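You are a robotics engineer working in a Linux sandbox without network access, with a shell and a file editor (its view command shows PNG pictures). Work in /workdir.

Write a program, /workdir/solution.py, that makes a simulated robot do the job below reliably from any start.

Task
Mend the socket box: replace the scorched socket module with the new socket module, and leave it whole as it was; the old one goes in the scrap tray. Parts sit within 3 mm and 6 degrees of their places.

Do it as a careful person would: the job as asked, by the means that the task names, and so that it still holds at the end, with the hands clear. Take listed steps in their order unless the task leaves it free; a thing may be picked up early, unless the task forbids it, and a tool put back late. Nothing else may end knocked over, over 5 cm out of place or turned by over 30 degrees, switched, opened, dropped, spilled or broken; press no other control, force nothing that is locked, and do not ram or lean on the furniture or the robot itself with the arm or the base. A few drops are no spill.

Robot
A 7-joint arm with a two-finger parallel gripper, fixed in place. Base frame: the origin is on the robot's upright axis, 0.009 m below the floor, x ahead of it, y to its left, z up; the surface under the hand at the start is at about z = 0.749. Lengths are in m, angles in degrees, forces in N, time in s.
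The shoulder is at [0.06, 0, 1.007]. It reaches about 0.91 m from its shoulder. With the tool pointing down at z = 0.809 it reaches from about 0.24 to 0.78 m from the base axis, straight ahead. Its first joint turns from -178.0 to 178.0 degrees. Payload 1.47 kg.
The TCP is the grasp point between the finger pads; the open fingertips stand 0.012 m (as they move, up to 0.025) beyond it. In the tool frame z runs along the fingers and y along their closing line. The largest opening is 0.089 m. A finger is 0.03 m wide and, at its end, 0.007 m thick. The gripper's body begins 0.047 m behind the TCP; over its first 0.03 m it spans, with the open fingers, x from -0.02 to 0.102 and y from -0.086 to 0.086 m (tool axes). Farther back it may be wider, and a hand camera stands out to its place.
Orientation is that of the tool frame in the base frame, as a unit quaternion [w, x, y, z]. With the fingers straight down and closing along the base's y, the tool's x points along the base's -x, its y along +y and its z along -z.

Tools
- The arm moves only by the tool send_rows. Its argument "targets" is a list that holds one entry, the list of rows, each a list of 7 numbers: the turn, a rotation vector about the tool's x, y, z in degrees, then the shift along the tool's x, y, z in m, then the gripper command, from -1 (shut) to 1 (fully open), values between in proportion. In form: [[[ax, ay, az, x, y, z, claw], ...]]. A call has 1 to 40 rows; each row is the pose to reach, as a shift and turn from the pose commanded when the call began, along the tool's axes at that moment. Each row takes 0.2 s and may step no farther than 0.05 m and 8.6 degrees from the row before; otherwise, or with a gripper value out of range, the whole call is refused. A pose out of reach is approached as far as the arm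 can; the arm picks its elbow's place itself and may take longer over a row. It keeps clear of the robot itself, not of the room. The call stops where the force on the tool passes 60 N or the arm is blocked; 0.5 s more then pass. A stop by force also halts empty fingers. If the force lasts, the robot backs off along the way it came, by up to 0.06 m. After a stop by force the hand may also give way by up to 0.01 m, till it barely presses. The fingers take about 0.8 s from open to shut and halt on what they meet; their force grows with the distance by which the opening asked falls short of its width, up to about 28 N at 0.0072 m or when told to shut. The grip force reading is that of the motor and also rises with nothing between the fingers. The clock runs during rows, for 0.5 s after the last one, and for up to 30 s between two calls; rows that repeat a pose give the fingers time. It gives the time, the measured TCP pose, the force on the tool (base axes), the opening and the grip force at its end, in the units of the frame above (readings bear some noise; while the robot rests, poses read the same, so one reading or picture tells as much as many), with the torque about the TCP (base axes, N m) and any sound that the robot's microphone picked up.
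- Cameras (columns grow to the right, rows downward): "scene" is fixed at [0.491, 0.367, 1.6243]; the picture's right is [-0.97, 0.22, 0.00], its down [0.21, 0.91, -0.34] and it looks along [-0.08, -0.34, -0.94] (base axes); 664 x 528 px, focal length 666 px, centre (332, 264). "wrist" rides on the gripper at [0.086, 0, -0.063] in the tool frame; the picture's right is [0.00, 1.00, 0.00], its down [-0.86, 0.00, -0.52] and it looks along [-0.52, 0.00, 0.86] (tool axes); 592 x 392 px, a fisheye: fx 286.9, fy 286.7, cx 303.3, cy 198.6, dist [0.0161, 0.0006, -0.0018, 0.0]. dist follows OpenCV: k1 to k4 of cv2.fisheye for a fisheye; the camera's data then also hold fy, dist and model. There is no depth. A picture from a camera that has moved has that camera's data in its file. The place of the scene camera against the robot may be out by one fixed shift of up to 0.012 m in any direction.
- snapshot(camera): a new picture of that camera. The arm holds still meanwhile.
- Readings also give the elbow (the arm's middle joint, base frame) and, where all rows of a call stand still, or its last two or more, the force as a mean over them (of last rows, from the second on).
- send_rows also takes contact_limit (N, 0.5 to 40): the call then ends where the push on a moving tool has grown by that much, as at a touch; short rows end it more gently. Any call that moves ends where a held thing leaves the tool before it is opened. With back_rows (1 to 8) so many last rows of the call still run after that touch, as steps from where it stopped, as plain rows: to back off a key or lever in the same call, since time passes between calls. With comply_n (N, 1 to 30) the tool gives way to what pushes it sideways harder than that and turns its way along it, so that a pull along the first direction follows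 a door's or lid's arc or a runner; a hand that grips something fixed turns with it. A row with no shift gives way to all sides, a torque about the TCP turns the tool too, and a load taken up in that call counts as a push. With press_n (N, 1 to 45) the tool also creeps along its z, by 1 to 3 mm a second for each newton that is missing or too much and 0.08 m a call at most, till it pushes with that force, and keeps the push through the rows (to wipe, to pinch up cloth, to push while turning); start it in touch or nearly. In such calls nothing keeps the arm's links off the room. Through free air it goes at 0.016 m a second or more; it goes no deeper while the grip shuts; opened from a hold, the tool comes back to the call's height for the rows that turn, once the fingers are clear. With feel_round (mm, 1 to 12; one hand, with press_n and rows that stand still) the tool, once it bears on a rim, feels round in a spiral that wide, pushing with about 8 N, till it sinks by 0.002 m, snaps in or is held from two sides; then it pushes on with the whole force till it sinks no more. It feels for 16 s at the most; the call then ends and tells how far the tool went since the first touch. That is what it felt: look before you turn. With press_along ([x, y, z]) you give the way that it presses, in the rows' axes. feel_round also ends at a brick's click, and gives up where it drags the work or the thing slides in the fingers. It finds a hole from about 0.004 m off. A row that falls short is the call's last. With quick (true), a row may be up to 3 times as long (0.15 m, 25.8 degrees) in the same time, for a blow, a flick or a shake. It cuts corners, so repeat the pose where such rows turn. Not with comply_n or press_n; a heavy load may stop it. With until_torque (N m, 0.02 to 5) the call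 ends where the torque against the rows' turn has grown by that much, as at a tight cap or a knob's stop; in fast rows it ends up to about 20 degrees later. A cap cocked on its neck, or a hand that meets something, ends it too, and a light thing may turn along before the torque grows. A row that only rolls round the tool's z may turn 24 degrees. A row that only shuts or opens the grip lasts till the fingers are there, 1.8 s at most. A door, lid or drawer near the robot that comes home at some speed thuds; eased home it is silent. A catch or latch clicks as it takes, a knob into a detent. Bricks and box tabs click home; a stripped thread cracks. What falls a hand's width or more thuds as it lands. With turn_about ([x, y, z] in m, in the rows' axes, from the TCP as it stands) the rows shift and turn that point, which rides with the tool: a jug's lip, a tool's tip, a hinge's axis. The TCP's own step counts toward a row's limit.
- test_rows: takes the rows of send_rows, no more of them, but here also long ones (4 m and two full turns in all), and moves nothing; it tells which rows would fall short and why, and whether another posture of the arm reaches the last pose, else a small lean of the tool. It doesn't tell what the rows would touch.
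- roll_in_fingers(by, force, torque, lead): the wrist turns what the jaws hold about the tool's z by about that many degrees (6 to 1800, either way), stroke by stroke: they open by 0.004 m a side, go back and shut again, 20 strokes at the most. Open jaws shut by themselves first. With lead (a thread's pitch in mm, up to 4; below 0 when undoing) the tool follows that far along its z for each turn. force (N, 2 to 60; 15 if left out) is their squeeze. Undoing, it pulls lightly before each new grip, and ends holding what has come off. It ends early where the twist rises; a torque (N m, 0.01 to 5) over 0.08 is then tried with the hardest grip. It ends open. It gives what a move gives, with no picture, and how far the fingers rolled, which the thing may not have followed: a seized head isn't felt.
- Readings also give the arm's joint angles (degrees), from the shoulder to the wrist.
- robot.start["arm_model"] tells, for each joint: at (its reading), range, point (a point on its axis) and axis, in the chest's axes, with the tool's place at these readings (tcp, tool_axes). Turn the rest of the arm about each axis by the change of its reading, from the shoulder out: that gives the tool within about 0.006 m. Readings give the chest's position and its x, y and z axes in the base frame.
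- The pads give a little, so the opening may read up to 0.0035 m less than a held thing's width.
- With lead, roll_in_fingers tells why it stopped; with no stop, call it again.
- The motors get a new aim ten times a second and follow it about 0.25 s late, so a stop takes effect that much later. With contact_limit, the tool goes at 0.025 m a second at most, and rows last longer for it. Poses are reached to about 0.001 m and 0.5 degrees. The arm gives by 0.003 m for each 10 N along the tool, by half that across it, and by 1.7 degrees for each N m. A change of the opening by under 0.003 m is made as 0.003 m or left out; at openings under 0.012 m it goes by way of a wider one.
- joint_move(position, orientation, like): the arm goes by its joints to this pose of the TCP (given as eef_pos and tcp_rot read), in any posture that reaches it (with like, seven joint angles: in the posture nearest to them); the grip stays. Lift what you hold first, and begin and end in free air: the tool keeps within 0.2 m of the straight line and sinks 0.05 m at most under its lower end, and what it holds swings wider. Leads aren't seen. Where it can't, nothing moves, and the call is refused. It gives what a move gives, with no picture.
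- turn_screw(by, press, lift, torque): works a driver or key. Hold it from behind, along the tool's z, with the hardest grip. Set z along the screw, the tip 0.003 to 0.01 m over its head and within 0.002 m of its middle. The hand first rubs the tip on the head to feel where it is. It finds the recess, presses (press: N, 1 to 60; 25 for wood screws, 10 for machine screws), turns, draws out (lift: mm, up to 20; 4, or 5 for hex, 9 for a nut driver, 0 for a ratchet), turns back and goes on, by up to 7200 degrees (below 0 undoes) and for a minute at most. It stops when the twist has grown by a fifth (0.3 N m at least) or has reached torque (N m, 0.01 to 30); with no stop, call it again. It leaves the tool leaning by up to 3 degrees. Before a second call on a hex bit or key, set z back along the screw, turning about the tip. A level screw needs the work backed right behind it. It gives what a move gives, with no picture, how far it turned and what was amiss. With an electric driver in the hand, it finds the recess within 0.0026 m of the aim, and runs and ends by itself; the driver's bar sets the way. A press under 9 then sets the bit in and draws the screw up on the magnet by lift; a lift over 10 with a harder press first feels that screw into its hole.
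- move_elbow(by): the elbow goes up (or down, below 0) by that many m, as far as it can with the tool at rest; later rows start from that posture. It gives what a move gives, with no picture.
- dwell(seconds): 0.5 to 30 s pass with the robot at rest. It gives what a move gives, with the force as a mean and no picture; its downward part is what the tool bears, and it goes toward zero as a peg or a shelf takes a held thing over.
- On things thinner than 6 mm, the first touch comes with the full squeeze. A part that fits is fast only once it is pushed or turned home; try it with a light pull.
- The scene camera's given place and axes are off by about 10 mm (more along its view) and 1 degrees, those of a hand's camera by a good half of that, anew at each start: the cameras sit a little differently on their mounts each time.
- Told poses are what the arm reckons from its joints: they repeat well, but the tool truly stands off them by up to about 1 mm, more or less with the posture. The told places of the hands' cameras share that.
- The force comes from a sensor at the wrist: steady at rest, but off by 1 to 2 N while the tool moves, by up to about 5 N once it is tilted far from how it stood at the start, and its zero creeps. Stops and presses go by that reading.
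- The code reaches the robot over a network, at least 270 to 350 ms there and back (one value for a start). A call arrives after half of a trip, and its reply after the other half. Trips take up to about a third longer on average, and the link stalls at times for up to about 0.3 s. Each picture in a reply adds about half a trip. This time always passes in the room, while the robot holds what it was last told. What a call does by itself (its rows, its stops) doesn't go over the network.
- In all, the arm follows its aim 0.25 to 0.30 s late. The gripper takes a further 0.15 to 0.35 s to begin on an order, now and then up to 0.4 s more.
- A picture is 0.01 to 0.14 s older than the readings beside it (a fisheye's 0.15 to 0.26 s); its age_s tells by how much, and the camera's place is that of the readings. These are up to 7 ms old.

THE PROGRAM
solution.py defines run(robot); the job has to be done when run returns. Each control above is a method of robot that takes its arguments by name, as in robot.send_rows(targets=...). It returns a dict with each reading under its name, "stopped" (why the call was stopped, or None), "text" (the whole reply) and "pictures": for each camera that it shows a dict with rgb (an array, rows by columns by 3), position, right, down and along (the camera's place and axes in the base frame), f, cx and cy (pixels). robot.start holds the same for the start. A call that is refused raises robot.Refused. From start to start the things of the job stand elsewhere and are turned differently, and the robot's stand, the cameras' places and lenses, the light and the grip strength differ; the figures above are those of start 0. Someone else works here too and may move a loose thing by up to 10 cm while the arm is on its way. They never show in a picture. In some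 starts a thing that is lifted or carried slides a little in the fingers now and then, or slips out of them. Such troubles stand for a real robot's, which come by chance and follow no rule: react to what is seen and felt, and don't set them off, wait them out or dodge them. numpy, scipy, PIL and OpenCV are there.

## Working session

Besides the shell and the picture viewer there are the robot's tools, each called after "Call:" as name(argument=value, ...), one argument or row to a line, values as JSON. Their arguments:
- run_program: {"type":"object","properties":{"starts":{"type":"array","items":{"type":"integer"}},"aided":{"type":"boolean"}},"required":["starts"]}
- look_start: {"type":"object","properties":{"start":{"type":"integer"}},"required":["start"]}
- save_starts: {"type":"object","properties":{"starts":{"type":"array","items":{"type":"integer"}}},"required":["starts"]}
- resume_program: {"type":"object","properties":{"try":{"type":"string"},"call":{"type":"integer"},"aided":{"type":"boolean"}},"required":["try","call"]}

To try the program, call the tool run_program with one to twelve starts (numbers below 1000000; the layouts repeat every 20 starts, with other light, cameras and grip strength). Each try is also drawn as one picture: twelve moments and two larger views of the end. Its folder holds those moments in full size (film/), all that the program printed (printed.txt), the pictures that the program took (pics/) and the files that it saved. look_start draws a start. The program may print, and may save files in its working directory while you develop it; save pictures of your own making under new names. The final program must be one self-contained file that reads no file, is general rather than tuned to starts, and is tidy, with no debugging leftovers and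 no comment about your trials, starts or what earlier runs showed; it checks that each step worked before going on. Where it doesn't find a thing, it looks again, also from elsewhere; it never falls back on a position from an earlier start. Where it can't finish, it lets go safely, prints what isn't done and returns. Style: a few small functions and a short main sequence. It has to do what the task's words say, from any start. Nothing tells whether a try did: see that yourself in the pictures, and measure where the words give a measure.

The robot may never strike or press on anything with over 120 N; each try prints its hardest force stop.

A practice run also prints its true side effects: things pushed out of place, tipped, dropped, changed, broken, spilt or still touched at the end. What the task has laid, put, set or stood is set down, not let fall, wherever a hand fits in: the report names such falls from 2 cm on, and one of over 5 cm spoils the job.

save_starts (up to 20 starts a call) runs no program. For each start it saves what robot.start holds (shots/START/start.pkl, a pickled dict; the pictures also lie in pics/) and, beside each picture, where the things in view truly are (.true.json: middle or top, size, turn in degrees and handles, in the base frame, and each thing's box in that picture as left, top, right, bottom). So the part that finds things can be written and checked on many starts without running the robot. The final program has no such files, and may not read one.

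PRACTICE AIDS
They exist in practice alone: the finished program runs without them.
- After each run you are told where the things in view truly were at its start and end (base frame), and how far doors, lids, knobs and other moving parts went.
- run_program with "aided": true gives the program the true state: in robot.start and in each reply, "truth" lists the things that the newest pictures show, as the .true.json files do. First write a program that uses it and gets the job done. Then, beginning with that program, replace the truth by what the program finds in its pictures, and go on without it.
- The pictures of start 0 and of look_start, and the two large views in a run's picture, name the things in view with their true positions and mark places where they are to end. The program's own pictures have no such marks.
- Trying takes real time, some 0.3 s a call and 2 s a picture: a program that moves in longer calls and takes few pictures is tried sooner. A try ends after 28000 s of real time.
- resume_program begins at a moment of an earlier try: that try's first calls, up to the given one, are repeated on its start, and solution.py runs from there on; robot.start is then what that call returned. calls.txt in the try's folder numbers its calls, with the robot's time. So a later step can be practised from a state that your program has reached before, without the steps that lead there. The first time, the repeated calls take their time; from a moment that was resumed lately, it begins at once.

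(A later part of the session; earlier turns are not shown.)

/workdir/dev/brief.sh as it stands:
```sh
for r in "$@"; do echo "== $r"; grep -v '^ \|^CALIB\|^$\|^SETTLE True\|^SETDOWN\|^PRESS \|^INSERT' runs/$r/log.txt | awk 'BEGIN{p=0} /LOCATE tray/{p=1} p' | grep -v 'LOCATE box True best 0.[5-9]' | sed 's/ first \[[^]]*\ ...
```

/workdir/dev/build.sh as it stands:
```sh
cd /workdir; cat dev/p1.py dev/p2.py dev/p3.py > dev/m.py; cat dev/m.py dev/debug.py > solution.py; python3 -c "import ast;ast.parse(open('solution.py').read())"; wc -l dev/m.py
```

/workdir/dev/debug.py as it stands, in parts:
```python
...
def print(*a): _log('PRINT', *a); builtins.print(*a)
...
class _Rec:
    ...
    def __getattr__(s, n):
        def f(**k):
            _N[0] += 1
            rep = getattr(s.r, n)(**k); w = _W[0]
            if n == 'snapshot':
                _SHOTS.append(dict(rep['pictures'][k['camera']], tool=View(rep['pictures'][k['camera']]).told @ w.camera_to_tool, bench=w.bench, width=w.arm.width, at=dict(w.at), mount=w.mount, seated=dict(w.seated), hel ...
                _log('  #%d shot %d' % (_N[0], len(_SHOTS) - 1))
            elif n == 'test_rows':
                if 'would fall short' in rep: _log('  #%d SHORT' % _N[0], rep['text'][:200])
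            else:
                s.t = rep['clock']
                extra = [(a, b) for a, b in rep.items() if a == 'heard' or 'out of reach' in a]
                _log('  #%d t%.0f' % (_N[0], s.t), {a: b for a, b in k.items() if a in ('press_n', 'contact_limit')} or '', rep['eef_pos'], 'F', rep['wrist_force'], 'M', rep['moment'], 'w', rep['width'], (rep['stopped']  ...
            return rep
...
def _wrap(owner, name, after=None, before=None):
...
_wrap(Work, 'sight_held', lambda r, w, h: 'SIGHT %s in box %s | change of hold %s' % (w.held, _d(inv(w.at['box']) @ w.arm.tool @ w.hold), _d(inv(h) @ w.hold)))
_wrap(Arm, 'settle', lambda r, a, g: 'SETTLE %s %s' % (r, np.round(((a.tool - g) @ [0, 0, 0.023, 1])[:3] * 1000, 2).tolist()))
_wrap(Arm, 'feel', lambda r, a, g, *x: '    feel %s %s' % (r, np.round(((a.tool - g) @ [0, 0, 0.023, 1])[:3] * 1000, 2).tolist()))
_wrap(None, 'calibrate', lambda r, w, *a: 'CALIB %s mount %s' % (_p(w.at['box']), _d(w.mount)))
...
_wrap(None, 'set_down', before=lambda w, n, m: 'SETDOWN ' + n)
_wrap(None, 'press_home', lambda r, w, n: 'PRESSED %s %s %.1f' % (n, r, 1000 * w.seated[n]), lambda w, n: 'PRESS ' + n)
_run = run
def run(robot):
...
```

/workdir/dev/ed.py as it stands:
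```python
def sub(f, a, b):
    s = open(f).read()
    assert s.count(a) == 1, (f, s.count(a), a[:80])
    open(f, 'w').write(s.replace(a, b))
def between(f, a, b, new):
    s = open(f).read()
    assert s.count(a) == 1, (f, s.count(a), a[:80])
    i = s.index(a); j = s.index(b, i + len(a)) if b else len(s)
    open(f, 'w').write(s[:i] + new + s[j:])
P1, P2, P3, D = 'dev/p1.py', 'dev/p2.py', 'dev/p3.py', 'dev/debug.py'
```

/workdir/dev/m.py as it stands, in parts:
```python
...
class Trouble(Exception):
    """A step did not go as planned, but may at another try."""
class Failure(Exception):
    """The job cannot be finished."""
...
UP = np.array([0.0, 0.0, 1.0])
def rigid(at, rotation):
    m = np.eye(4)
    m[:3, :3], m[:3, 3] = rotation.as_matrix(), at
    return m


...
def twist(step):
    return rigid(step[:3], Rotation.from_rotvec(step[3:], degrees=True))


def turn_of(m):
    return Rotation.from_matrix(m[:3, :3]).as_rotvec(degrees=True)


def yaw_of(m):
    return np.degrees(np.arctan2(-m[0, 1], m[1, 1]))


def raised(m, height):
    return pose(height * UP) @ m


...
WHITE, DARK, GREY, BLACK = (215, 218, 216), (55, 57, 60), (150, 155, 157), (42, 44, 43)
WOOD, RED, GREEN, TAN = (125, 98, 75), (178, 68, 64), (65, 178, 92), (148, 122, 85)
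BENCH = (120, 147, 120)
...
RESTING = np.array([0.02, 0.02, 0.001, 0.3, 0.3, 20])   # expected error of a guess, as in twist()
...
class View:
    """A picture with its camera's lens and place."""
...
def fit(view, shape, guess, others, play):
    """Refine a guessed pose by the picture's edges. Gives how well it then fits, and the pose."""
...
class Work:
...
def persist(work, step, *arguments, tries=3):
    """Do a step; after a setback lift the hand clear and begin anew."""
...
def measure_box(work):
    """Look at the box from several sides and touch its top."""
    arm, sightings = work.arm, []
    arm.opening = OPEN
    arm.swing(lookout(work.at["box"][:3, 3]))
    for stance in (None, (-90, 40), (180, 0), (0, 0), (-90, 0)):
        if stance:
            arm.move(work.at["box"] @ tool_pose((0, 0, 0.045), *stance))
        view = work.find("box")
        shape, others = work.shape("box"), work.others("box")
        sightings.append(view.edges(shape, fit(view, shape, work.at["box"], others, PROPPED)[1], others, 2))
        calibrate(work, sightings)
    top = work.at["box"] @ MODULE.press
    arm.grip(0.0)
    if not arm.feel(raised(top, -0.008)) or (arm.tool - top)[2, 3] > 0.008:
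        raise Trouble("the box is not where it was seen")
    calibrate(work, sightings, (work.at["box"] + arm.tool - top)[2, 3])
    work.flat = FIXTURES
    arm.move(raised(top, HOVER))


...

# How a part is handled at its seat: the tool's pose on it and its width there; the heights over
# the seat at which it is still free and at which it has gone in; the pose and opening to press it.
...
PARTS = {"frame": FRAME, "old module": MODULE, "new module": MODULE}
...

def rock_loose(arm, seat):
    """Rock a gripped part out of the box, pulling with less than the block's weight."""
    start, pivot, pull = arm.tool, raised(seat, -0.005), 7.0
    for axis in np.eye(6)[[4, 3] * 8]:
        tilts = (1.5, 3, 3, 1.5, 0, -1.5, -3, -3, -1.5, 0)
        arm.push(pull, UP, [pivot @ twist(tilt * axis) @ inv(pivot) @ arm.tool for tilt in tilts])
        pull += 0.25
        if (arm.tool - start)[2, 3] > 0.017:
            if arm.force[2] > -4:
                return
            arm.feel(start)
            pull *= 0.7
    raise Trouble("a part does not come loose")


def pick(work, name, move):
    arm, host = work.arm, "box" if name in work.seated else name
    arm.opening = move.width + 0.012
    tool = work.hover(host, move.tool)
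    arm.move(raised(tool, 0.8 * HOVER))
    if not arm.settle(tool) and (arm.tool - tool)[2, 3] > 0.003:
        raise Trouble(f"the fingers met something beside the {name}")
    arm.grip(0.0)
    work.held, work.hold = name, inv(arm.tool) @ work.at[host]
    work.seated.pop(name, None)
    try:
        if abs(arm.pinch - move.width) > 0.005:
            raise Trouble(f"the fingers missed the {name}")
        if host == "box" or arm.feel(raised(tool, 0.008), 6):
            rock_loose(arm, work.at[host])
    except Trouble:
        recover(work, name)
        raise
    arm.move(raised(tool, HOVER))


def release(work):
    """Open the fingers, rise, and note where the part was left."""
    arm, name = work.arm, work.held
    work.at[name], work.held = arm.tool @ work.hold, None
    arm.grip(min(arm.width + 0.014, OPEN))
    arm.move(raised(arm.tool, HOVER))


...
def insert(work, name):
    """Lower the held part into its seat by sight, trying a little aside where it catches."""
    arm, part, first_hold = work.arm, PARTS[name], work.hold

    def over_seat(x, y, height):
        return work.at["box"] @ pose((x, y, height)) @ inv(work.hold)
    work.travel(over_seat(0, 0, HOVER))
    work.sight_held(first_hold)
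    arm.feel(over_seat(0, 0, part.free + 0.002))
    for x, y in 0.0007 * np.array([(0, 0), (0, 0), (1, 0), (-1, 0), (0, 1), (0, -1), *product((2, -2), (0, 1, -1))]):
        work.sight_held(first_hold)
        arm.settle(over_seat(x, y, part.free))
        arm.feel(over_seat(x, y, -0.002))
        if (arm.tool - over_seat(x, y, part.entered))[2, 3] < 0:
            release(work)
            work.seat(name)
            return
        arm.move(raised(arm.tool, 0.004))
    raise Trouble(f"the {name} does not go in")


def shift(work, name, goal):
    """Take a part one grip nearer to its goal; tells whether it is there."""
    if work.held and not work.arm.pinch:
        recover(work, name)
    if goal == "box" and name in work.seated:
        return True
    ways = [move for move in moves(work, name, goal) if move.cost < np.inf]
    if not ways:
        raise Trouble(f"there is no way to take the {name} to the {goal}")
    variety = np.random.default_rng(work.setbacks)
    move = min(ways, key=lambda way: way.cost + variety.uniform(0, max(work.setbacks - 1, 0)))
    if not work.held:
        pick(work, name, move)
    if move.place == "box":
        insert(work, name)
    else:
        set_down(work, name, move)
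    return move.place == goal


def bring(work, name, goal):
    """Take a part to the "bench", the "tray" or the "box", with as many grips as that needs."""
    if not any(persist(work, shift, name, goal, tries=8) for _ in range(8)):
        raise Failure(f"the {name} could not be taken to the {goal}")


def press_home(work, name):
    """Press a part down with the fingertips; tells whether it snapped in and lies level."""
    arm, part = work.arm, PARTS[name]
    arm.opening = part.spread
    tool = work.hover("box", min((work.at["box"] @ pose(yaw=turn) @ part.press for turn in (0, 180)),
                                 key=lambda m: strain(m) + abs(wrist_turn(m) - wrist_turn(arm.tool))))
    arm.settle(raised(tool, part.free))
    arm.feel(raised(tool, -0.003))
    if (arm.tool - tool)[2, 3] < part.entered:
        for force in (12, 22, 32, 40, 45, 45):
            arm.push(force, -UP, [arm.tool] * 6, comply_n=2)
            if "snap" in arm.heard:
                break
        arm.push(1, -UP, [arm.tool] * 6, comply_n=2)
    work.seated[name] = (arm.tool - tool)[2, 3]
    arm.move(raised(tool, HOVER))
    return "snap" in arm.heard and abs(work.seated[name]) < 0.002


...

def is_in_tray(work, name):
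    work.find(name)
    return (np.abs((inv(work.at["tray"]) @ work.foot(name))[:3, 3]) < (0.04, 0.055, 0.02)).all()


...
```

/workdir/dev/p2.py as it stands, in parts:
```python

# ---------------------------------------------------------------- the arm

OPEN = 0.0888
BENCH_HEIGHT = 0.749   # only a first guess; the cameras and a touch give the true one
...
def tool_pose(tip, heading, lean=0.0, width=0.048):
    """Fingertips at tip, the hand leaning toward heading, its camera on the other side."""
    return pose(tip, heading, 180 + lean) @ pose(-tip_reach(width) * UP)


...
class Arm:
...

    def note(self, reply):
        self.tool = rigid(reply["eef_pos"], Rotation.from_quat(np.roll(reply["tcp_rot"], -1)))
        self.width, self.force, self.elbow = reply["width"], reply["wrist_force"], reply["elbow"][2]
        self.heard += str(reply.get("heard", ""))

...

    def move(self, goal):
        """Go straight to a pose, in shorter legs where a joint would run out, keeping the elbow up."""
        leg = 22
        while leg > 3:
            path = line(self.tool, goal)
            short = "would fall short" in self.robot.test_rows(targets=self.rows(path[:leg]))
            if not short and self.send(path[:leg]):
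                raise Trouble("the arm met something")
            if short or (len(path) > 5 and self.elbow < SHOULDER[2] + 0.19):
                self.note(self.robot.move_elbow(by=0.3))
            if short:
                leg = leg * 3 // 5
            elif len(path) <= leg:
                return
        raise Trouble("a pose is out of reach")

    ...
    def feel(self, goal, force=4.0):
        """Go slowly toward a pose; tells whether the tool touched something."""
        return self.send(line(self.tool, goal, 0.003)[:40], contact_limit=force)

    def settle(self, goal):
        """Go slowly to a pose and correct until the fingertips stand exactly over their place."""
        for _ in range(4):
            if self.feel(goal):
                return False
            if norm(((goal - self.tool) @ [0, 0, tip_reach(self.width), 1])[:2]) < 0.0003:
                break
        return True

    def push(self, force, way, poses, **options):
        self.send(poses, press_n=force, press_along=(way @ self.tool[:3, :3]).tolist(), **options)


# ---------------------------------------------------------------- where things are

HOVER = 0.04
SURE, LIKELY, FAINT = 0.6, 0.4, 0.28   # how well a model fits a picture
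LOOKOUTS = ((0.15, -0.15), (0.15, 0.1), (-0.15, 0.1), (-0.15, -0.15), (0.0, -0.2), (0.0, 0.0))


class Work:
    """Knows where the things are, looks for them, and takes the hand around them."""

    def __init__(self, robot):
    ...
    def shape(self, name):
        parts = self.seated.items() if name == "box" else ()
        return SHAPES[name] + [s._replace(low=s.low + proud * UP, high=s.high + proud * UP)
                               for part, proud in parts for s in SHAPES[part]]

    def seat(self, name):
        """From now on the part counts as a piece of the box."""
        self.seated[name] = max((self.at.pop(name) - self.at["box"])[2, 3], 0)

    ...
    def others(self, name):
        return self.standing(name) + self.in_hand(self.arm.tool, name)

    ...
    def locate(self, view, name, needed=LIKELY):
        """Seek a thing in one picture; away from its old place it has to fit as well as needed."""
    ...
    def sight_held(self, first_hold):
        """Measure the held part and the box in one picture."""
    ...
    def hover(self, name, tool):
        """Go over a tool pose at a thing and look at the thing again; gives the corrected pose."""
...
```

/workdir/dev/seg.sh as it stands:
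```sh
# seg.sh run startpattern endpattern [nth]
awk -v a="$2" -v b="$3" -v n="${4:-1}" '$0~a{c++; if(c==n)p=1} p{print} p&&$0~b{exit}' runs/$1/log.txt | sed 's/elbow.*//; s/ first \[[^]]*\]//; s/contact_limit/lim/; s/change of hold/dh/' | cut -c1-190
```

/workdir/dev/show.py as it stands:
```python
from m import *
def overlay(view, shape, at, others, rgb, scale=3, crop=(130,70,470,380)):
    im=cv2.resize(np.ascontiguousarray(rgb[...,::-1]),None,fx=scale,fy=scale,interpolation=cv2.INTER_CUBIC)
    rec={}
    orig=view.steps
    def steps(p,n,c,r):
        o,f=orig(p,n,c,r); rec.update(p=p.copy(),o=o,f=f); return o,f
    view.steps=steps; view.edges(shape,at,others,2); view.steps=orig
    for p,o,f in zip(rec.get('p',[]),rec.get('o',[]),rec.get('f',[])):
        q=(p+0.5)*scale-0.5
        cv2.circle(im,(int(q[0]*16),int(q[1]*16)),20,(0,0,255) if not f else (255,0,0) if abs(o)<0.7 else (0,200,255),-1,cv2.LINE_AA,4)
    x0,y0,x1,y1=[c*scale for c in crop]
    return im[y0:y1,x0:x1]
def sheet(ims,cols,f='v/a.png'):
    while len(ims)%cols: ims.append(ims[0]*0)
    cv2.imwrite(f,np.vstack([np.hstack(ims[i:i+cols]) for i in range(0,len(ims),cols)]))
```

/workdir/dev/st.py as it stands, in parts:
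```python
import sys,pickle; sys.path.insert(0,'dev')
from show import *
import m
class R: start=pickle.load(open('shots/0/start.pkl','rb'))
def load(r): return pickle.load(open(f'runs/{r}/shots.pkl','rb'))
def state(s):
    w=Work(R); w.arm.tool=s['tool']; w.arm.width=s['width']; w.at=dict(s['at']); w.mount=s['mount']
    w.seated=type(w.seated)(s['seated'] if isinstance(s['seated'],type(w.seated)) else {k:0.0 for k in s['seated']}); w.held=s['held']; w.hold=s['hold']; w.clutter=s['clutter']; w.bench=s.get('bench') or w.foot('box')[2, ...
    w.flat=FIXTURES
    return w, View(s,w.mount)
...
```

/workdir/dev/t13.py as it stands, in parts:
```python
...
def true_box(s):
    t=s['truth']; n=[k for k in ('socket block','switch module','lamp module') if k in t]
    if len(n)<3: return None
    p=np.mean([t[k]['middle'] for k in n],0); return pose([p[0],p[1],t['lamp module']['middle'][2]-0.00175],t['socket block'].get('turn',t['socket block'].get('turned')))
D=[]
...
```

```bash
cd /workdir && sed -i "s/\['middle'\]/['centre']/g; s/t\['socket block'\].get('turn',t\['socket block'\].get('turned'))/S[1]['truth']['lamp module']['yaw']/; s/t\['lamp module'\]\['centre'\]\[2\]/S[1]['truth']['lamp module']['centre'][2]/" dev/t13.py && OMP_NUM_THREADS=1 python3 dev/t13.py
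```

```text
{'name': 'socket block', 'centre': [0.571, 0.087, 0.786], 'size': [0.25, 0.14, 0.074], 'yaw': -84.0, 'tilt': 0, 'foot_top_z': [0.749, 0.823]}
empty high       n34 mean [ 0.    0.    0.   -0.    0.67] sd [0.31 0.49 0.46 0.17 0.1 ] within [0.31 0.49 0.46 0.17]
new module high  n10 mean [ 0.12 -0.19 -0.02 -0.01  0.67] sd [0.38 0.4  0.24 0.17 0.03] within [0. 0. 0. 0.]
new module low   n11 mean [ 0.18 -0.01  0.3  -0.05  0.66] sd [0.48 0.37 0.21 0.17 0.05] within [0.06 0.19 0.11 0.02]
frame high       n15 mean [ 0.1  -0.22 -0.07 -0.08  0.61] sd [0.51 0.42 0.3  0.21 0.07] within [0.29 0.22 0.27 0.06]
frame low        n46 mean [ 0.24 -0.38 -0.15 -0.01  0.54] sd [0.52 0.52 0.35 0.48 0.06] within [0.47 0.3  0.34 0.48]
base [-0.21 -0.02 -0.31  0.05  0.  ] [0.54 0.28 0.55 0.7  0.  ]
empty high       n34 mean [-0.    0.    0.    0.    0.66] sd [0.29 0.46 0.37 0.19 0.1 ] within [0.29 0.46 0.37 0.19]
new module high  n10 mean [ 0.09 -0.19 -0.11  0.01  0.67] sd [0.37 0.42 0.19 0.14 0.03] within [0. 0. 0. 0.]
new module low   n11 mean [ 0.15 -0.    0.19 -0.04  0.65] sd [0.48 0.39 0.17 0.13 0.04] within [0.07 0.2  0.14 0.  ]
frame high       n15 mean [ 0.12 -0.2  -0.05 -0.12  0.63] sd [0.5  0.4  0.31 0.2  0.06] within [0.28 0.23 0.26 0.05]
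frame low        n46 mean [ 0.12 -0.42 -0.02 -0.2   0.56] sd [0.3  0.49 0.21 0.19 0.06] within [0.16 0.19 0.15 0.06]
base [-0.24 -0.02 -0.36  0.04  0.  ] [0.53 0.29 0.54 0.66 0.  ]
```

```bash
cd /workdir && cat > /tmp/e.py <<'E'
import sys; sys.path.insert(0,'dev')
from ed import *
sub(P1,'(125, 98, 75)','(120, 85, 60)')
between(P2,'    def note(self, reply):','    def move(','''    def note(self, reply, aim=None):
        """Keep the readings. Rows count from the pose last commanded, which is only felt roughly."""
        self.tool = rigid(reply["eef_pos"], Rotation.from_quat(np.roll(reply["tcp_rot"], -1)))
        self.width, self.squeeze = reply["width"], reply["grip_force"]
        self.force, self.elbow = reply["wrist_force"], reply["elbow"][2]
        self.heard += str(reply.get("heard", ""))
        miss = np.eye(4) if aim is None else inv(self.tool) @ aim
        trust = 0.7 * (norm(miss[:3, 3]) < 0.003 and norm(turn_of(miss)) < 1.5)
        self.aim = self.tool @ twist(trust * np.array([*miss[:3, 3], *turn_of(miss)]))

    def snapped(self):
        return self.heard.rfind("snap") > self.heard.rfind("pop")

    def rows(self, poses):
        steps = [inv(self.aim) @ m for m in poses]
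        return [np.array([[*turn_of(s), *s[:3, 3], 2 * self.opening / OPEN - 1] for s in steps]).tolist()]

    def send(self, poses, **options):
        """Go through the poses; tells whether the arm was stopped on the way."""
        reply = self.robot.send_rows(targets=self.rows(poses), **options)
        self.note(reply, None if reply["stopped"] or "press_n" in options else poses[-1])
        if self.pinch and (self.width < self.pinch - 0.004 or "left the tool" in reply["text"]):
            self.grip(0.0)
            raise Trouble("a part slipped in the fingers")
        return bool(reply["stopped"])

    def grip(self, opening):
        """Set the opening; pinch is then the width of what is held, or 0."""
        self.opening, self.pinch = opening, 0.0
        self.send([self.aim] * 2)
        if opening == 0 and self.width > 0.004 and self.squeeze > 8:
            self.pinch = self.width

''')
between(P2,'    def settle(self, goal):','\n\n# ------','''    def push(self, force, way, poses, **options):
        self.send(poses, press_n=force, press_along=(way @ self.tool[:3, :3]).tolist(), **options)

    def push_home(self, depth):
        """Push down ever harder until a snap is heard or the tool has sunk too deep, then ease off."""
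        start = self.tool
        for force in (10, 16, 24, 32, 40, 45, 45):
            self.push(force, -UP, [self.aim] * 6, comply_n=2)
            if self.snapped() or (start - self.tool)[2, 3] > depth + 0.004:
                break
        else:
            self.send([raised(self.aim, -0.003)] * 3)
        self.push(1, -UP, [self.aim] * 6, comply_n=2)
''')
between(P3,'# How a part is handled','PARTS =','''# How a part is handled at its seat: the tool's pose on it and its width there, and the heights
# over the seat at which it is still free and at which it has gone in.
Part = namedtuple("Part", "grip width free entered")
FRAME = Part(tool_pose((0, 0, 0.002), 0, 0, 0.06), 0.06, 0.009, 0.0038)
# Only a corner of each finger fits on a module without pinching its neighbours.
MODULE = Part(tool_pose((-0.0093, 0, 0.0108), 0, 35), 0.048, 0.021, 0.0148)
ON_MODULE = tool_pose((0, 0, 0.017), -90, 0, 0.0)   # the shut fingertips on the middle module
''')
sub(P3,'MODULE.press','ON_MODULE')
sub(P3,'if not arm.settle(tool) and','if arm.feel(tool) and')
between(P3,'    arm.feel(over_seat(0, 0, part.free + 0.002))','def shift(','''    for x, y in 0.0006 * np.array([(0, 0), *(reach * way for reach in (1, 2, 3) for way in SIDEWAYS)]):
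        arm.feel(over_seat(x, y, part.free + 0.002))
        work.sight_held(first_hold)
        arm.feel(over_seat(x, y, part.free))
        arm.feel(over_seat(x, y, -0.002))
        if (arm.tool - over_seat(x, y, part.entered))[2, 3] < 0:
            if part is FRAME:
                arm.push_home(part.entered)
            release(work)
            work.seat(name)
            return
    raise Trouble(f"the {name} does not go in")


''')
sub(P3,'def rock_loose(','SIDEWAYS = np.array([(0, 1), (0, -1), (1.3, 0), (-1.3, 0)])\n\n\ndef rock_loose(')
between(P3,'def press_home(','def is_in_tray(','''def press_module(work, name):
    """Press a module home with the shut fingertips, as it would tilt in the grip."""
    arm = work.arm
    arm.opening = 0.0
    tool = work.hover("box", work.at["box"] @ ON_MODULE)
    arm.feel(raised(tool, 0.7 * HOVER))
    arm.feel(raised(tool, -0.003))
    if (arm.tool - tool)[2, 3] < MODULE.entered:
        arm.push_home(MODULE.entered)
    work.seated[name] = (arm.tool - tool)[2, 3]
    arm.move(raised(tool, HOVER))


def install(work, name):
    """Put a part in its seat; it has to snap in and lie at its depth, or it is taken out again."""
    for attempt in range(3):
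        if attempt:
            bring(work, name, "bench")
        work.arm.heard = ""
        bring(work, name, "box")
        if PARTS[name] is MODULE:
            persist(work, press_module, name)
        if work.arm.snapped() and abs(work.seated[name]) < 0.0025:
            return
    raise Failure(f"the {name} does not snap in")


''')
between(D,"_wrap(Arm, 'settle'","_wrap(Arm, 'feel'",'')
sub(D,"'press_home'","'press_module'")
sub(D,"'w', rep['width'],","'w', rep['width'], 'g', rep['grip_force'],")
sub(D,"_run = run","_wrap(Work, 'seat', lambda r, w, n: 'SEAT %s %.1f %s' % (n, 1000 * w.seated[n], w.arm.heard))\n_run = run")
E
python3 /tmp/e.py; sh dev/build.sh; cat dev/t1.py | head -20
```

```text
989 dev/m.py
import sys,pickle,json,glob,time; sys.path.insert(0,'dev')
from p1 import *
def truth(s):
    T={}
    for f in glob.glob(f'shots/{s}/**/*.true.json',recursive=True):
        j=json.load(open(f)); j=j if isinstance(j,list) else j.get('things',j)
        for t in j: T[t['name']]=t
    return T
shape=SHAPES['box']+SHAPES['frame']+SHAPES['old module']
for s in range(20):
    st=pickle.load(open(f'shots/{s}/start.pkl','rb')); T=truth(s)['cover frame']
    for cam in ('scene','wrist'):
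        t=time.time(); v=View(st['pictures'][cam],np.eye(4)); out=[]
        for h in match(v,shape,FACES[:1],np.array([*v.eye[:2],0.745]),0.8,3):
            g=match(v,shape,FACES[:1],footing(shape,h)[0][:3,3],0.04,1)
            if not g: continue
            sc,at=fit(v,shape,g[0],[],PROPPED)
            out.append('%.2f/%.2f d%s y%.0f'%(sc,likeness(v,shape,at,[]),np.round((at[:3,3]-T['centre']+[0,0,.0075])*1000).astype(int).tolist(),(yaw_of(at)-T['yaw']+180)%360-180))
        print(s,cam,'%.1fs'%(time.time()-t),' | '.join(out))
```

```bash
cd /workdir && cat > dev/t1.py <<'E'
from st import *
import json,glob
for s in map(int,sys.argv[1:]):
    T={}
    for f in glob.glob(f'shots/{s}/**/*.true.json',recursive=True):
        j=json.load(open(f)); j=j if isinstance(j,list) else j.get('things',j)
        for t in j: T[t['name']]=t
    R.start=pickle.load(open(f'shots/{s}/start.pkl','rb')); T=T['cover frame']; out=[]
    for cam in ('wrist','scene'):
        w=Work(R); v=View(R.start['pictures'][cam])
        if w.locate(v,'box'):
            at=w.at['box']; sc=fit(v,w.shape('box'),at,w.others('box'),RESTING)[0]
            out.append('%.2f %s y%.0f'%(sc,np.round((at[:3,3]-T['centre']+[0,0,.0075])*1000).astype(int).tolist(),(yaw_of(at)-T['yaw']+180)%360-180))
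        else: out.append('--')
    print(s,' | '.join(out))
E
export OMP_NUM_THREADS=1; python3 dev/t1.py `seq 0 9` > /tmp/a & python3 dev/t1.py `seq 10 19` > /tmp/b; wait; cat /tmp/a /tmp/b
```

```text
0 0.74 [0, -1, -1] y0 | 0.72 [0, -1, 0] y-1
1 -- | 0.64 [9, 18, 7] y0
2 0.67 [6, 2, -5] y0 | 0.71 [-5, -4, 12] y-0
3 0.74 [-4, 1, -1] y0 | 0.58 [5, 10, 11] y1
4 0.75 [-4, -4, 10] y-0 | 0.55 [-17, 15, 11] y1
5 -- | 0.66 [11, -11, 18] y-0
6 -- | 0.73 [5, 9, 5] y-0
7 0.75 [0, 4, 6] y1 | 0.64 [16, -14, 7] y-0
8 0.71 [1, -10, -1] y1 | 0.60 [-25, 3, 0] y1
9 0.74 [-4, 1, 6] y0 | 0.60 [0, -8, 7] y-1
10 0.68 [-5, 9, -13] y-0 | 0.61 [3, -11, 13] y-1
11 0.76 [-3, -7, 4] y-0 | 0.72 [13, 18, 24] y0
12 -- | 0.64 [-12, 16, 14] y1
13 0.79 [0, 0, -6] y-0 | 0.59 [1, -4, 14] y-1
14 -- | 0.72 [-9, 2, 2] y1
15 -- | 0.68 [13, -10, -2] y-1
16 0.64 [-1, 1, 13] y-0 | 0.47 [5, 12, 13] y0
17 -- | 0.74 [0, -11, 3] y0
18 0.76 [4, 3, -4] y0 | 0.70 [-7, -11, 13] y0
19 0.74 [-11, 5, -7] y0 | 0.65 [-21, 1, 3] y-1
```

Call:
run_program(
  starts=[1,8,10,12],
  aided=true,
)

```text
start 1: the program ran to its end; ended at 455 s after 298 calls; force stops 0; side effects: none; picture: runs/022_start1/film.png
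truly, at the start (base frame, m): switch module middle [0.47, 0.509, 0.819], turned -47.0 degrees; new socket module middle [0.443, 0.276, 0.755], turned 12.0 degrees; lamp module middle [0.507, 0.471, 0.819], turned -47.0 degrees; cover frame middle [0.489, 0.49, 0.824], turned -47.0 degrees; scorched socket module middle [0.489, 0.49, 0.819], turned -47.0 degrees; mod scrap top [0.343, 0.645, 0.747], turned -47.0 degrees; socket block middle [0.489, 0.49, 0.78], turned -47.0 degrees; scrap tray middle [0.343, 0.645, 0.755], turned -47.0 degrees; rubber damper middle [0.625, 0.279, 0.748], turned 133.0 degrees
truly, at the end (base frame, m): switch module middle [0.469, 0.507, 0.819], turned -47.0 degrees; new socket module middle [0.487, 0.488, 0.818], turned -47.0 degrees; lamp module middle [0.505, 0.468, 0.819], turned -47.0 degrees; cover frame middle [0.487, 0.488, 0.825], turned -47.0 degrees; scorched socket module middle [0.343, 0.645, 0.762], turned -47.0 degrees; mod scrap top [0.343, 0.646, 0.747], turned -47.0 degrees; socket block middle [0.487, 0.488, 0.78], turned -47.0 degrees; scrap tray middle [0.343, 0.646, 0.755], turned -47.0 degrees; rubber damper middle [0.669, 0.32, 0.748], turned 133.0 degrees; rubber damper middle [0.625, 0.279, 0.748], turned 133.0 degrees; rubber damper middle [0.703, 0.284, 0.748], turned 133.0 degrees; rubber damper middle [0.659, 0.243, 0.748], turned 133.0 degrees; square fan middle [0.763, 0.199, 0.755], turned -44.0 degrees
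Stopped: the frame does not snap in. Not done: put the cover frame back.

start 8: the program ran to its end; ended at 792 s after 507 calls; force stops 0; side effects: none; picture: runs/022_start8/film.png
truly, at the start (base frame, m): switch module middle [0.361, 0.511, 0.825], turned -40.0 degrees; new socket module middle [0.601, 0.446, 0.762], turned -136.0 degrees; lamp module middle [0.402, 0.477, 0.825], turned -40.0 degrees; cover frame middle [0.381, 0.494, 0.831], turned -40.0 degrees; scorched socket module middle [0.381, 0.494, 0.825], turned -40.0 degrees; mod scrap top [0.218, 0.631, 0.753], turned -40.0 degrees; scrap tray middle [0.218, 0.631, 0.762], turned -40.0 degrees
truly, at the end (base frame, m): switch module middle [0.36, 0.508, 0.825], turned -40.0 degrees; new socket module middle [0.38, 0.491, 0.825], turned -40.0 degrees; lamp module middle [0.4, 0.474, 0.825], turned -40.0 degrees; cover frame middle [0.38, 0.491, 0.832], turned -40.0 degrees; scorched socket module middle [0.217, 0.631, 0.766], turned -40.0 degrees; mod scrap top [0.218, 0.631, 0.753], turned -40.0 degrees; socket block middle [0.38, 0.491, 0.786], turned -40.0 degrees; scrap tray middle [0.218, 0.631, 0.762], turned -40.0 degrees; rubber damper middle [0.58, 0.346, 0.754], turned 140.0 degrees; rubber damper middle [0.542, 0.3, 0.754], turned 140.0 degrees; rubber damper middle [0.618, 0.314, 0.754], turned 140.0 degrees; rubber damper middle [0.58, 0.268, 0.754], turned 140.0 degrees; square fan middle [0.688, 0.236, 0.762], turned -37.0 degrees
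Setback: a part slipped in the fingers.
Setback: the old module is not where it was.
Setback: the old module is not where it was.
Setback: a part slipped in the fingers.
Setback: the new module is not where it was.
Setback: the new module is not where it was.
Setback: a part slipped in the fingers.
Setback: the new module is not where it was.
Stopped: the frame does not snap in. Not done: put the cover frame back.

start 10: the program ran to its end; ended at 110 s after 65 calls; force stops 0; side effects: none; picture: runs/022_start10/film.png
truly, at the start (base frame, m): switch module middle [0.589, 0.043, 0.813], turned -81.0 degrees; new socket module middle [0.483, -0.07, 0.749], turned 161.0 degrees; lamp module middle [0.597, -0.01, 0.813], turned -81.0 degrees; cover frame middle [0.593, 0.016, 0.818], turned -81.0 degrees; scorched socket module middle [0.593, 0.016, 0.813], turned -81.0 degrees; mod scrap top [0.561, 0.227, 0.741], turned -81.0 degrees; scrap tray middle [0.561, 0.227, 0.749], turned -81.0 degrees; socket block middle [0.593, 0.016, 0.774], turned -81.0 degrees
truly, at the end (base frame, m): switch module middle [0.589, 0.043, 0.813], turned -81.0 degrees; new socket module middle [0.483, -0.07, 0.749], turned 161.0 degrees; lamp module middle [0.597, -0.01, 0.813], turned -81.0 degrees; cover frame middle [0.593, 0.016, 0.818], turned -81.0 degrees; scorched socket module middle [0.593, 0.016, 0.813], turned -81.0 degrees; mod scrap top [0.561, 0.227, 0.741], turned -81.0 degrees; socket block middle [0.593, 0.016, 0.774], turned -81.0 degrees; scrap tray middle [0.561, 0.227, 0.749], turned -81.0 degrees; rubber damper middle [0.645, -0.225, 0.742], turned 99.0 degrees; rubber damper middle [0.586, -0.235, 0.742], turned 99.0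 degrees; rubber damper middle [0.653, -0.275, 0.742], turned 99.0 degrees; rubber damper middle [0.593, -0.284, 0.742], turned 99.0 degrees
Setback: a pose is out of reach.
Setback: a pose is out of reach.
Setback: a pose is out of reach.
Stopped: too many setbacks. Not done: measure the box; find the other things; take the cover frame off; put the scorched module in the scrap tray; fit the new module; put the cover frame back.

start 12: the program ran to its end; ended at 314 s after 225 calls; force stops 0; side effects: none; picture: runs/022_start12/film.png
truly, at the start (base frame, m): switch module middle [0.459, 0.422, 0.811], turned -45.0 degrees; new socket module middle [0.702, 0.335, 0.748], turned -129.0 degrees; lamp module middle [0.497, 0.385, 0.811], turned -45.0 degrees; cover frame middle [0.478, 0.403, 0.817], turned -45.0 degrees; scorched socket module middle [0.478, 0.403, 0.811], turned -45.0 degrees; mod scrap top [0.327, 0.553, 0.739], turned -45.0 degrees; socket block middle [0.478, 0.403, 0.772], turned -45.0 degrees; scrap tray middle [0.327, 0.553, 0.747], turned -45.0 degrees; rubber damper middle [0.622, 0.198, 0.74], turned 135.0 degrees
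truly, at the end (base frame, m): switch module middle [0.458, 0.421, 0.811], turned -45.0 degrees; new socket module middle [0.477, 0.402, 0.811], turned -45.0 degrees; lamp module middle [0.496, 0.383, 0.811], turned -45.0 degrees; cover frame middle [0.477, 0.402, 0.817], turned -45.0 degrees; scorched socket module middle [0.327, 0.552, 0.754], turned -45.0 degrees; mod scrap top [0.327, 0.553, 0.739], turned -45.0 degrees; socket block middle [0.477, 0.402, 0.772], turned -45.0 degrees; scrap tray middle [0.327, 0.553, 0.747], turned -45.0 degrees; rubber damper middle [0.664, 0.24, 0.74], turned 135.0 degrees; rubber damper middle [0.622, 0.198, 0.74], turned 135.0 degrees; rubber damper middle [0.7, 0.205, 0.74], turned 135.0 degrees; rubber damper middle [0.658, 0.162, 0.74], turned 135.0 degrees; square fan middle [0.762, 0.122, 0.747], turned -42.0 degrees
Setback: the new module is not where it was.
The socket box is mended.
```

```bash
cd /workdir && sh dev/seg.sh 022_start1 "^INSERT frame" "^SEAT" | grep -v "shot\|feel F" | cut -c1-150; sh dev/brief.sh 022_start1 | grep "frame" | cut -c1-130; grep -B2 -m2 "SHORT" runs/022_start10/log.txt | sed 's/F \[.*\] w/w/' | cut -c1-200; for r in runs/01[578]* runs/02[02]*; do echo "$(basename $r) $(grep 'PICK frame' $r/log.txt | awk '{printf "%s ", $8}') $(tail -3 $r/log.txt | grep -c mended)"; done
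```

```text
INSERT frame
  #187 t286  [0.247, 0.5095, 0.88] F [0.4, -0.6, -0.5] M [0.09, 0.06, 0.0] w 0.06 g 28.0   
  #189 t289  [0.4891, 0.4892, 0.8789] F [-0.1, -0.1, 0.1] M [0.02, -0.01, 0.0] w 0.06 g 27.5   
  #190 t291  [0.4895, 0.4899, 0.8794] F [0.1, -0.7, 0.1] M [0.1, 0.03, 0.01] w 0.06 g 27.1  [('out of reach, approached as far as the arm can', 'row 1
LOCATE box True best 0.63 of 3 [489.2, 489.9, 816.7] y-47.1 tilt0.2
SIGHT frame in box [-0.25, -0.13, 39.69] [0.24, 0.0, 0.09] | dh [-0.06, -0.74, -0.17] [0.13, 0.13, -0.02]
  #192 t294 {'lim': 4.0} [0.4894, 0.4897, 0.8498] F [0.2, -0.5, -0.1] M [0.07, 0.03, 0.01] w 0.06 g 27.4   
LOCATE box True best 0.56 of 5 [489.3, 490.0, 817.0] y-47.0 tilt0.4
SIGHT frame in box [0.03, -0.42, 9.78] [0.12, -0.12, 0.12] | dh [0.34, -0.85, -0.51] [0.18, -0.11, 0.14]
  #194 t297 {'lim': 4.0} [0.4895, 0.4896, 0.8488] F [0.2, -0.5, 0.0] M [0.07, 0.03, 0.01] w 0.06 g 27.6   
  #195 t299 {'lim': 4.0} [0.4898, 0.49, 0.8416] F [0.0, -0.8, 0.7] M [0.06, 0.0, 0.01] w 0.06 g 27.6 stopped in row 4: touch  
    feel True [-0.04, -0.43, 3.63]
  #196 t301 {'press_n': 10} [0.4899, 0.4899, 0.8411] F [-1.3, -1.8, 9.7] M [-0.04, 0.0, 0.0] w 0.06 g 27.7   
  #197 t303 {'press_n': 16} [0.4898, 0.49, 0.8411] F [-1.4, -3.1, 15.6] M [-0.13, 0.11, 0.02] w 0.06 g 27.5   
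  #198 t305 {'press_n': 24} [0.4895, 0.4897, 0.8394] F [0.1, -1.1, 21.0] M [-0.01, 0.13, 0.01] w 0.06 g 27.9   
  #199 t307 {'press_n': 32} [0.489, 0.4893, 0.8112] F [2.6, 1.8, 14.8] M [0.07, 0.09, 0.01] w 0.0596 g 25.5   
  #200 t309 {'press_n': 1} [0.4883, 0.4887, 0.8114] F [2.7, 2.4, 1.3] M [0.15, 0.03, 0.01] w 0.0592 g 24.8   
  #201 t311  [0.4884, 0.4888, 0.8114] F [0.2, -0.7, 0.0] M [0.11, 0.03, 0.0] w 0.0732 g 0.0   
  #203 t313  [0.487, 0.487, 0.8491] F [-0.2, -0.8, -0.8] M [0.14, -0.04, 0.0] w 0.0732 g 0.1   
SEAT frame 0.0 
PICK frame cost 2.4 lean 0 turn 264 w 0.060 -> bench [-180.0, -165.0, -74.2] y0.0 tilt0.0
PICK frame cost 0.5 lean 0 turn 243 w 0.060 -> box [0.0, 0.0, 0.0] y-0.0 tilt0.0
LOCATE frame 0.63 of 2 [246.8, 510.2, 743.2] y-47.1 tilt0.1
SIGHT frame in box [-0.25, -0.13, 39.69] [0.24, 0.0, 0.09] | dh [-0.06, -0.74, -0.17] [0.13, 0.13, -0.02]
SIGHT frame in box [0.03, -0.42, 9.78] [0.12, -0.12, 0.12] | dh [0.34, -0.85, -0.51] [0.18, -0.11, 0.14]
SEAT frame 0.0 
PICK frame cost 2.0 lean -0 turn 264 w 0.060 -> bench [-180.0, -165.0, -74.2] y0.0 tilt0.4
PICK frame cost 0.1 lean -0 turn 243 w 0.060 -> box [0.0, 0.0, 0.0] y0.0 tilt0.0
LOCATE frame 0.62 of 2 [246.1, 509.8, 742.9] y-47.2 tilt0.1
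SIGHT frame in box [0.66, 0.21, 39.94] [0.16, -0.17, -0.25] | dh [-0.02, -0.04, 0.1] [0.1, 0.01, -0.34]
SIGHT frame in box [-0.07, 0.73, 10.85] [0.06, -0.06, -0.21] | dh [0.12, -0.01, -0.01] [0.15, -0.09, -0.29]
SIGHT frame in box [0.43, 1.55, 10.79] [-0.09, 0.14, 0.21] | dh [0.17, 0.08, -0.06] [0.12, -0.04, -0.31]
SEAT frame 0.0 
PICK frame cost 2.0 lean -0 turn 264 w 0.060 -> bench [-180.0, -165.0, -74.2] y0.0 tilt0.5
PICK frame cost 0.1 lean -0 turn 243 w 0.060 -> box [-0.0, -0.0, 0.0] y-0.0 tilt0.0
LOCATE frame 0.62 of 2 [246.2, 509.1, 742.9] y-47.4 tilt0.1
SIGHT frame in box [0.38, -0.77, 39.3] [0.1, 0.2, -0.34] | dh [0.1, -0.19, 0.14] [0.07, 0.06, 0.06]
SIGHT frame in box [0.89, 0.27, 9.94] [0.07, -0.16, 0.39] | dh [0.74, -0.37, -0.41] [0.2, -0.38, 0.21]
SEAT frame 0.0 
PRINT Stopped: the frame does not snap in. Not done: put the cover frame back.
LOCATE box True best 0.47 of 13 first [0.38, 0.47, 0.05, 0.47] [590.9, 12.9, 810.3] y-81.0 tilt0.0
CALIB [593.3, 16.7, 811.5] y-81.3 tilt0.0 mount [-4.07, 6.36, -2.38] [-0.39, -0.74, -0.57]
  #10 SHORT would fall short: row 16, 17, 18, 19, 20, 21, 22 (row 16: joint 6, 7 at its end (1 is at the shoulder); short by 0.001 m and 7.0 degrees; another posture of the arm reaches the last pose)
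--
  #13 t31  [0.5952, 0.0158, 0.8799] w 0.0888 g 0.0   elbow 1.12  [159, -61, -121, 59, 131, -82, -170]
  #14 t32  [0.595, 0.0153, 0.8798] w 0.0888 g 0.0  [('out of reach, approached as far as the arm can', 'row 1')] elbow 1.13 move_elbow [161, -59, -128, 58, 137, -80, -172]
  #15 SHORT would fall short: row 3, 4, 5, 6, 7, 8, 9, 10, 11, 12 (row 3: joint 6, 7 at its end (1 is at the shoulder); short by 0.001 m and 5.0 degrees; another posture of the arm reaches the last po
015_start0  0
015_start4 97 252  1
017_start0 265 238  1
018_start11 268 247  1
018_start2 103 255 255 248 248  1
018_start9 99 93  1
020_start1 264 243 263 242 263 242  0
020_start3 88 52  1
020_start5 92 248  1
020_start6 117 285  1
020_start7 103 73 71  1
020_start8 262 238 262 238 263 238 238  0
022_start1 264 243 264 243 264 243  0
022_start10  0
022_start12 92 249  1
022_start8 262 238 262 238 262 238  0
```

```bash
cd /workdir && ls runs/013_start1; for r in runs/013_start*; do echo $r; grep -h -B2 "snap" $r/log.txt $r/printed.txt 2>/dev/null | tail -3 | cut -c1-210; done; grep -h -B3 "snap" runs/022_start12/log.txt | grep "#" | tail -5 | cut -c1-170; grep -n "def press\|def push\|def seat\|def insert" -A22 dev/aided1.py | head -60
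```

```text
calls.txt
film
film.png
log.txt
pics
printed.txt
shots.pkl
solution.py
runs/013_start0
runs/013_start1
runs/013_start11
runs/013_start12
runs/013_start2
runs/013_start3
runs/013_start4
feel 6.0 t 213.3 [0.5891, -0.0509, 0.841] F [4.7, 0.2, 7.6] M [0.21, -0.18, -0.06] w 0.0601 
press 8 6.0 t 215.4 [0.589, -0.0507, 0.841] F [5.0, 0.2, 7.6] M [0.2, -0.14, 0.05] w 0.0601 
  !! 217.5 {'heard': 'snap'} 0.0601
runs/013_start9
  #218 t303 {'contact_limit': 4.0} [0.4762, 0.4019, 0.8406] F [-0.2, 0.5, -0.1] M [-0.04, -0.02, 0.02] w 0.0601 g 27.6   elbow 1.23  [25, 30, 22, 99, -14, 53, -83]
  #219 t305 {'contact_limit': 4.0} [0.4768, 0.4017, 0.8321] F [-0.6, -0.6, -1.1] M [-0.16, -0.12, -0.01] w 0.0601 g 27.4 stopped in row 4: touch [('heard', 'snap')] elbow
  #221 t310 {'press_n': 1} [0.477, 0.402, 0.8322] F [1.2, 2.1, 2.6] M [-0.09, -0.2, 0.02] w 0.0601 g 28.2   elbow 1.23  [25, 31, 22, 100, -14, 52, -83]
  #222 t311  [0.476, 0.4008, 0.8292] F [0.1, 0.1, -0.1] M [0.01, 0.01, 0.0] w 0.0739 g 0.1   elbow 1.23  [25, 32, 22, 100, -14, 52, -83]
  #224 t313  [0.4756, 0.4005, 0.8697] F [-0.3, 0.1, -0.3] M [0.01, -0.04, 0.0] w 0.0739 g 0.1   elbow 1.24  [24, 28, 23, 98, -12, 57, -84]
102:    def push(self, force, way, poses, **kw):
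103-        return self.send(poses, press_n=force, press_along=(self.tool[:3, :3].T @ way).tolist(), **kw)
104-    def snap(self, tag, cam='wrist'):
105-        r = self.robot.snapshot(camera=cam)
106-        old = dict(self.truth)
107-        self.upd(r)
108-        for n in ('new socket module', 'socket block', 'scrap tray', 'cover frame', 'scorched socket module'):
109-            if n in old and np.linalg.norm(np.subtract(old[n]['centre'], self.truth[n]['centre'])) > 0.004: print('MOVED', tag, n, old[n]['centre'], old[n]['yaw'], self.truth[n]['centre'], self.truth[n]['yaw'], self.truth[n]['tilt'])
110-        p = dict(r['pictures'][cam], tag=tag, truth=dict(self.truth), tool=self.tool, width=self.width)
111-        self.shots.append(p)
112-    def tr(self, *names):
113-        for n in names:
114-            t = self.truth[[k for k in self.truth if k.startswith(n)][0]]
115-            print('   TRUE', n, t['centre'], t['yaw'], t['tilt'], t['foot_top_z'])
116-
117-def corner_grip(part, yaw):
118-    return pose(part[:3, 3], yaw) @ tool_pose((-0.0093, 0, 0.0108), 0, 35)
119-
120-def rock_out(hand, seat, yaw, free):
121-    z0 = hand.tool[2, 3]
122-    for k in range(12):
123-        pivot = pose(seat[:3, 3] - [0, 0, 0.005], yaw)
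124-        rows = [pivot @ pose(**{('pitch', 'roll')[k % 2]: 3 * s}) @ inv(pivot) @ hand.tool for s in [.5, 1, 1, .5, 0, -.5, -1, -1, -.5, 0]]
```

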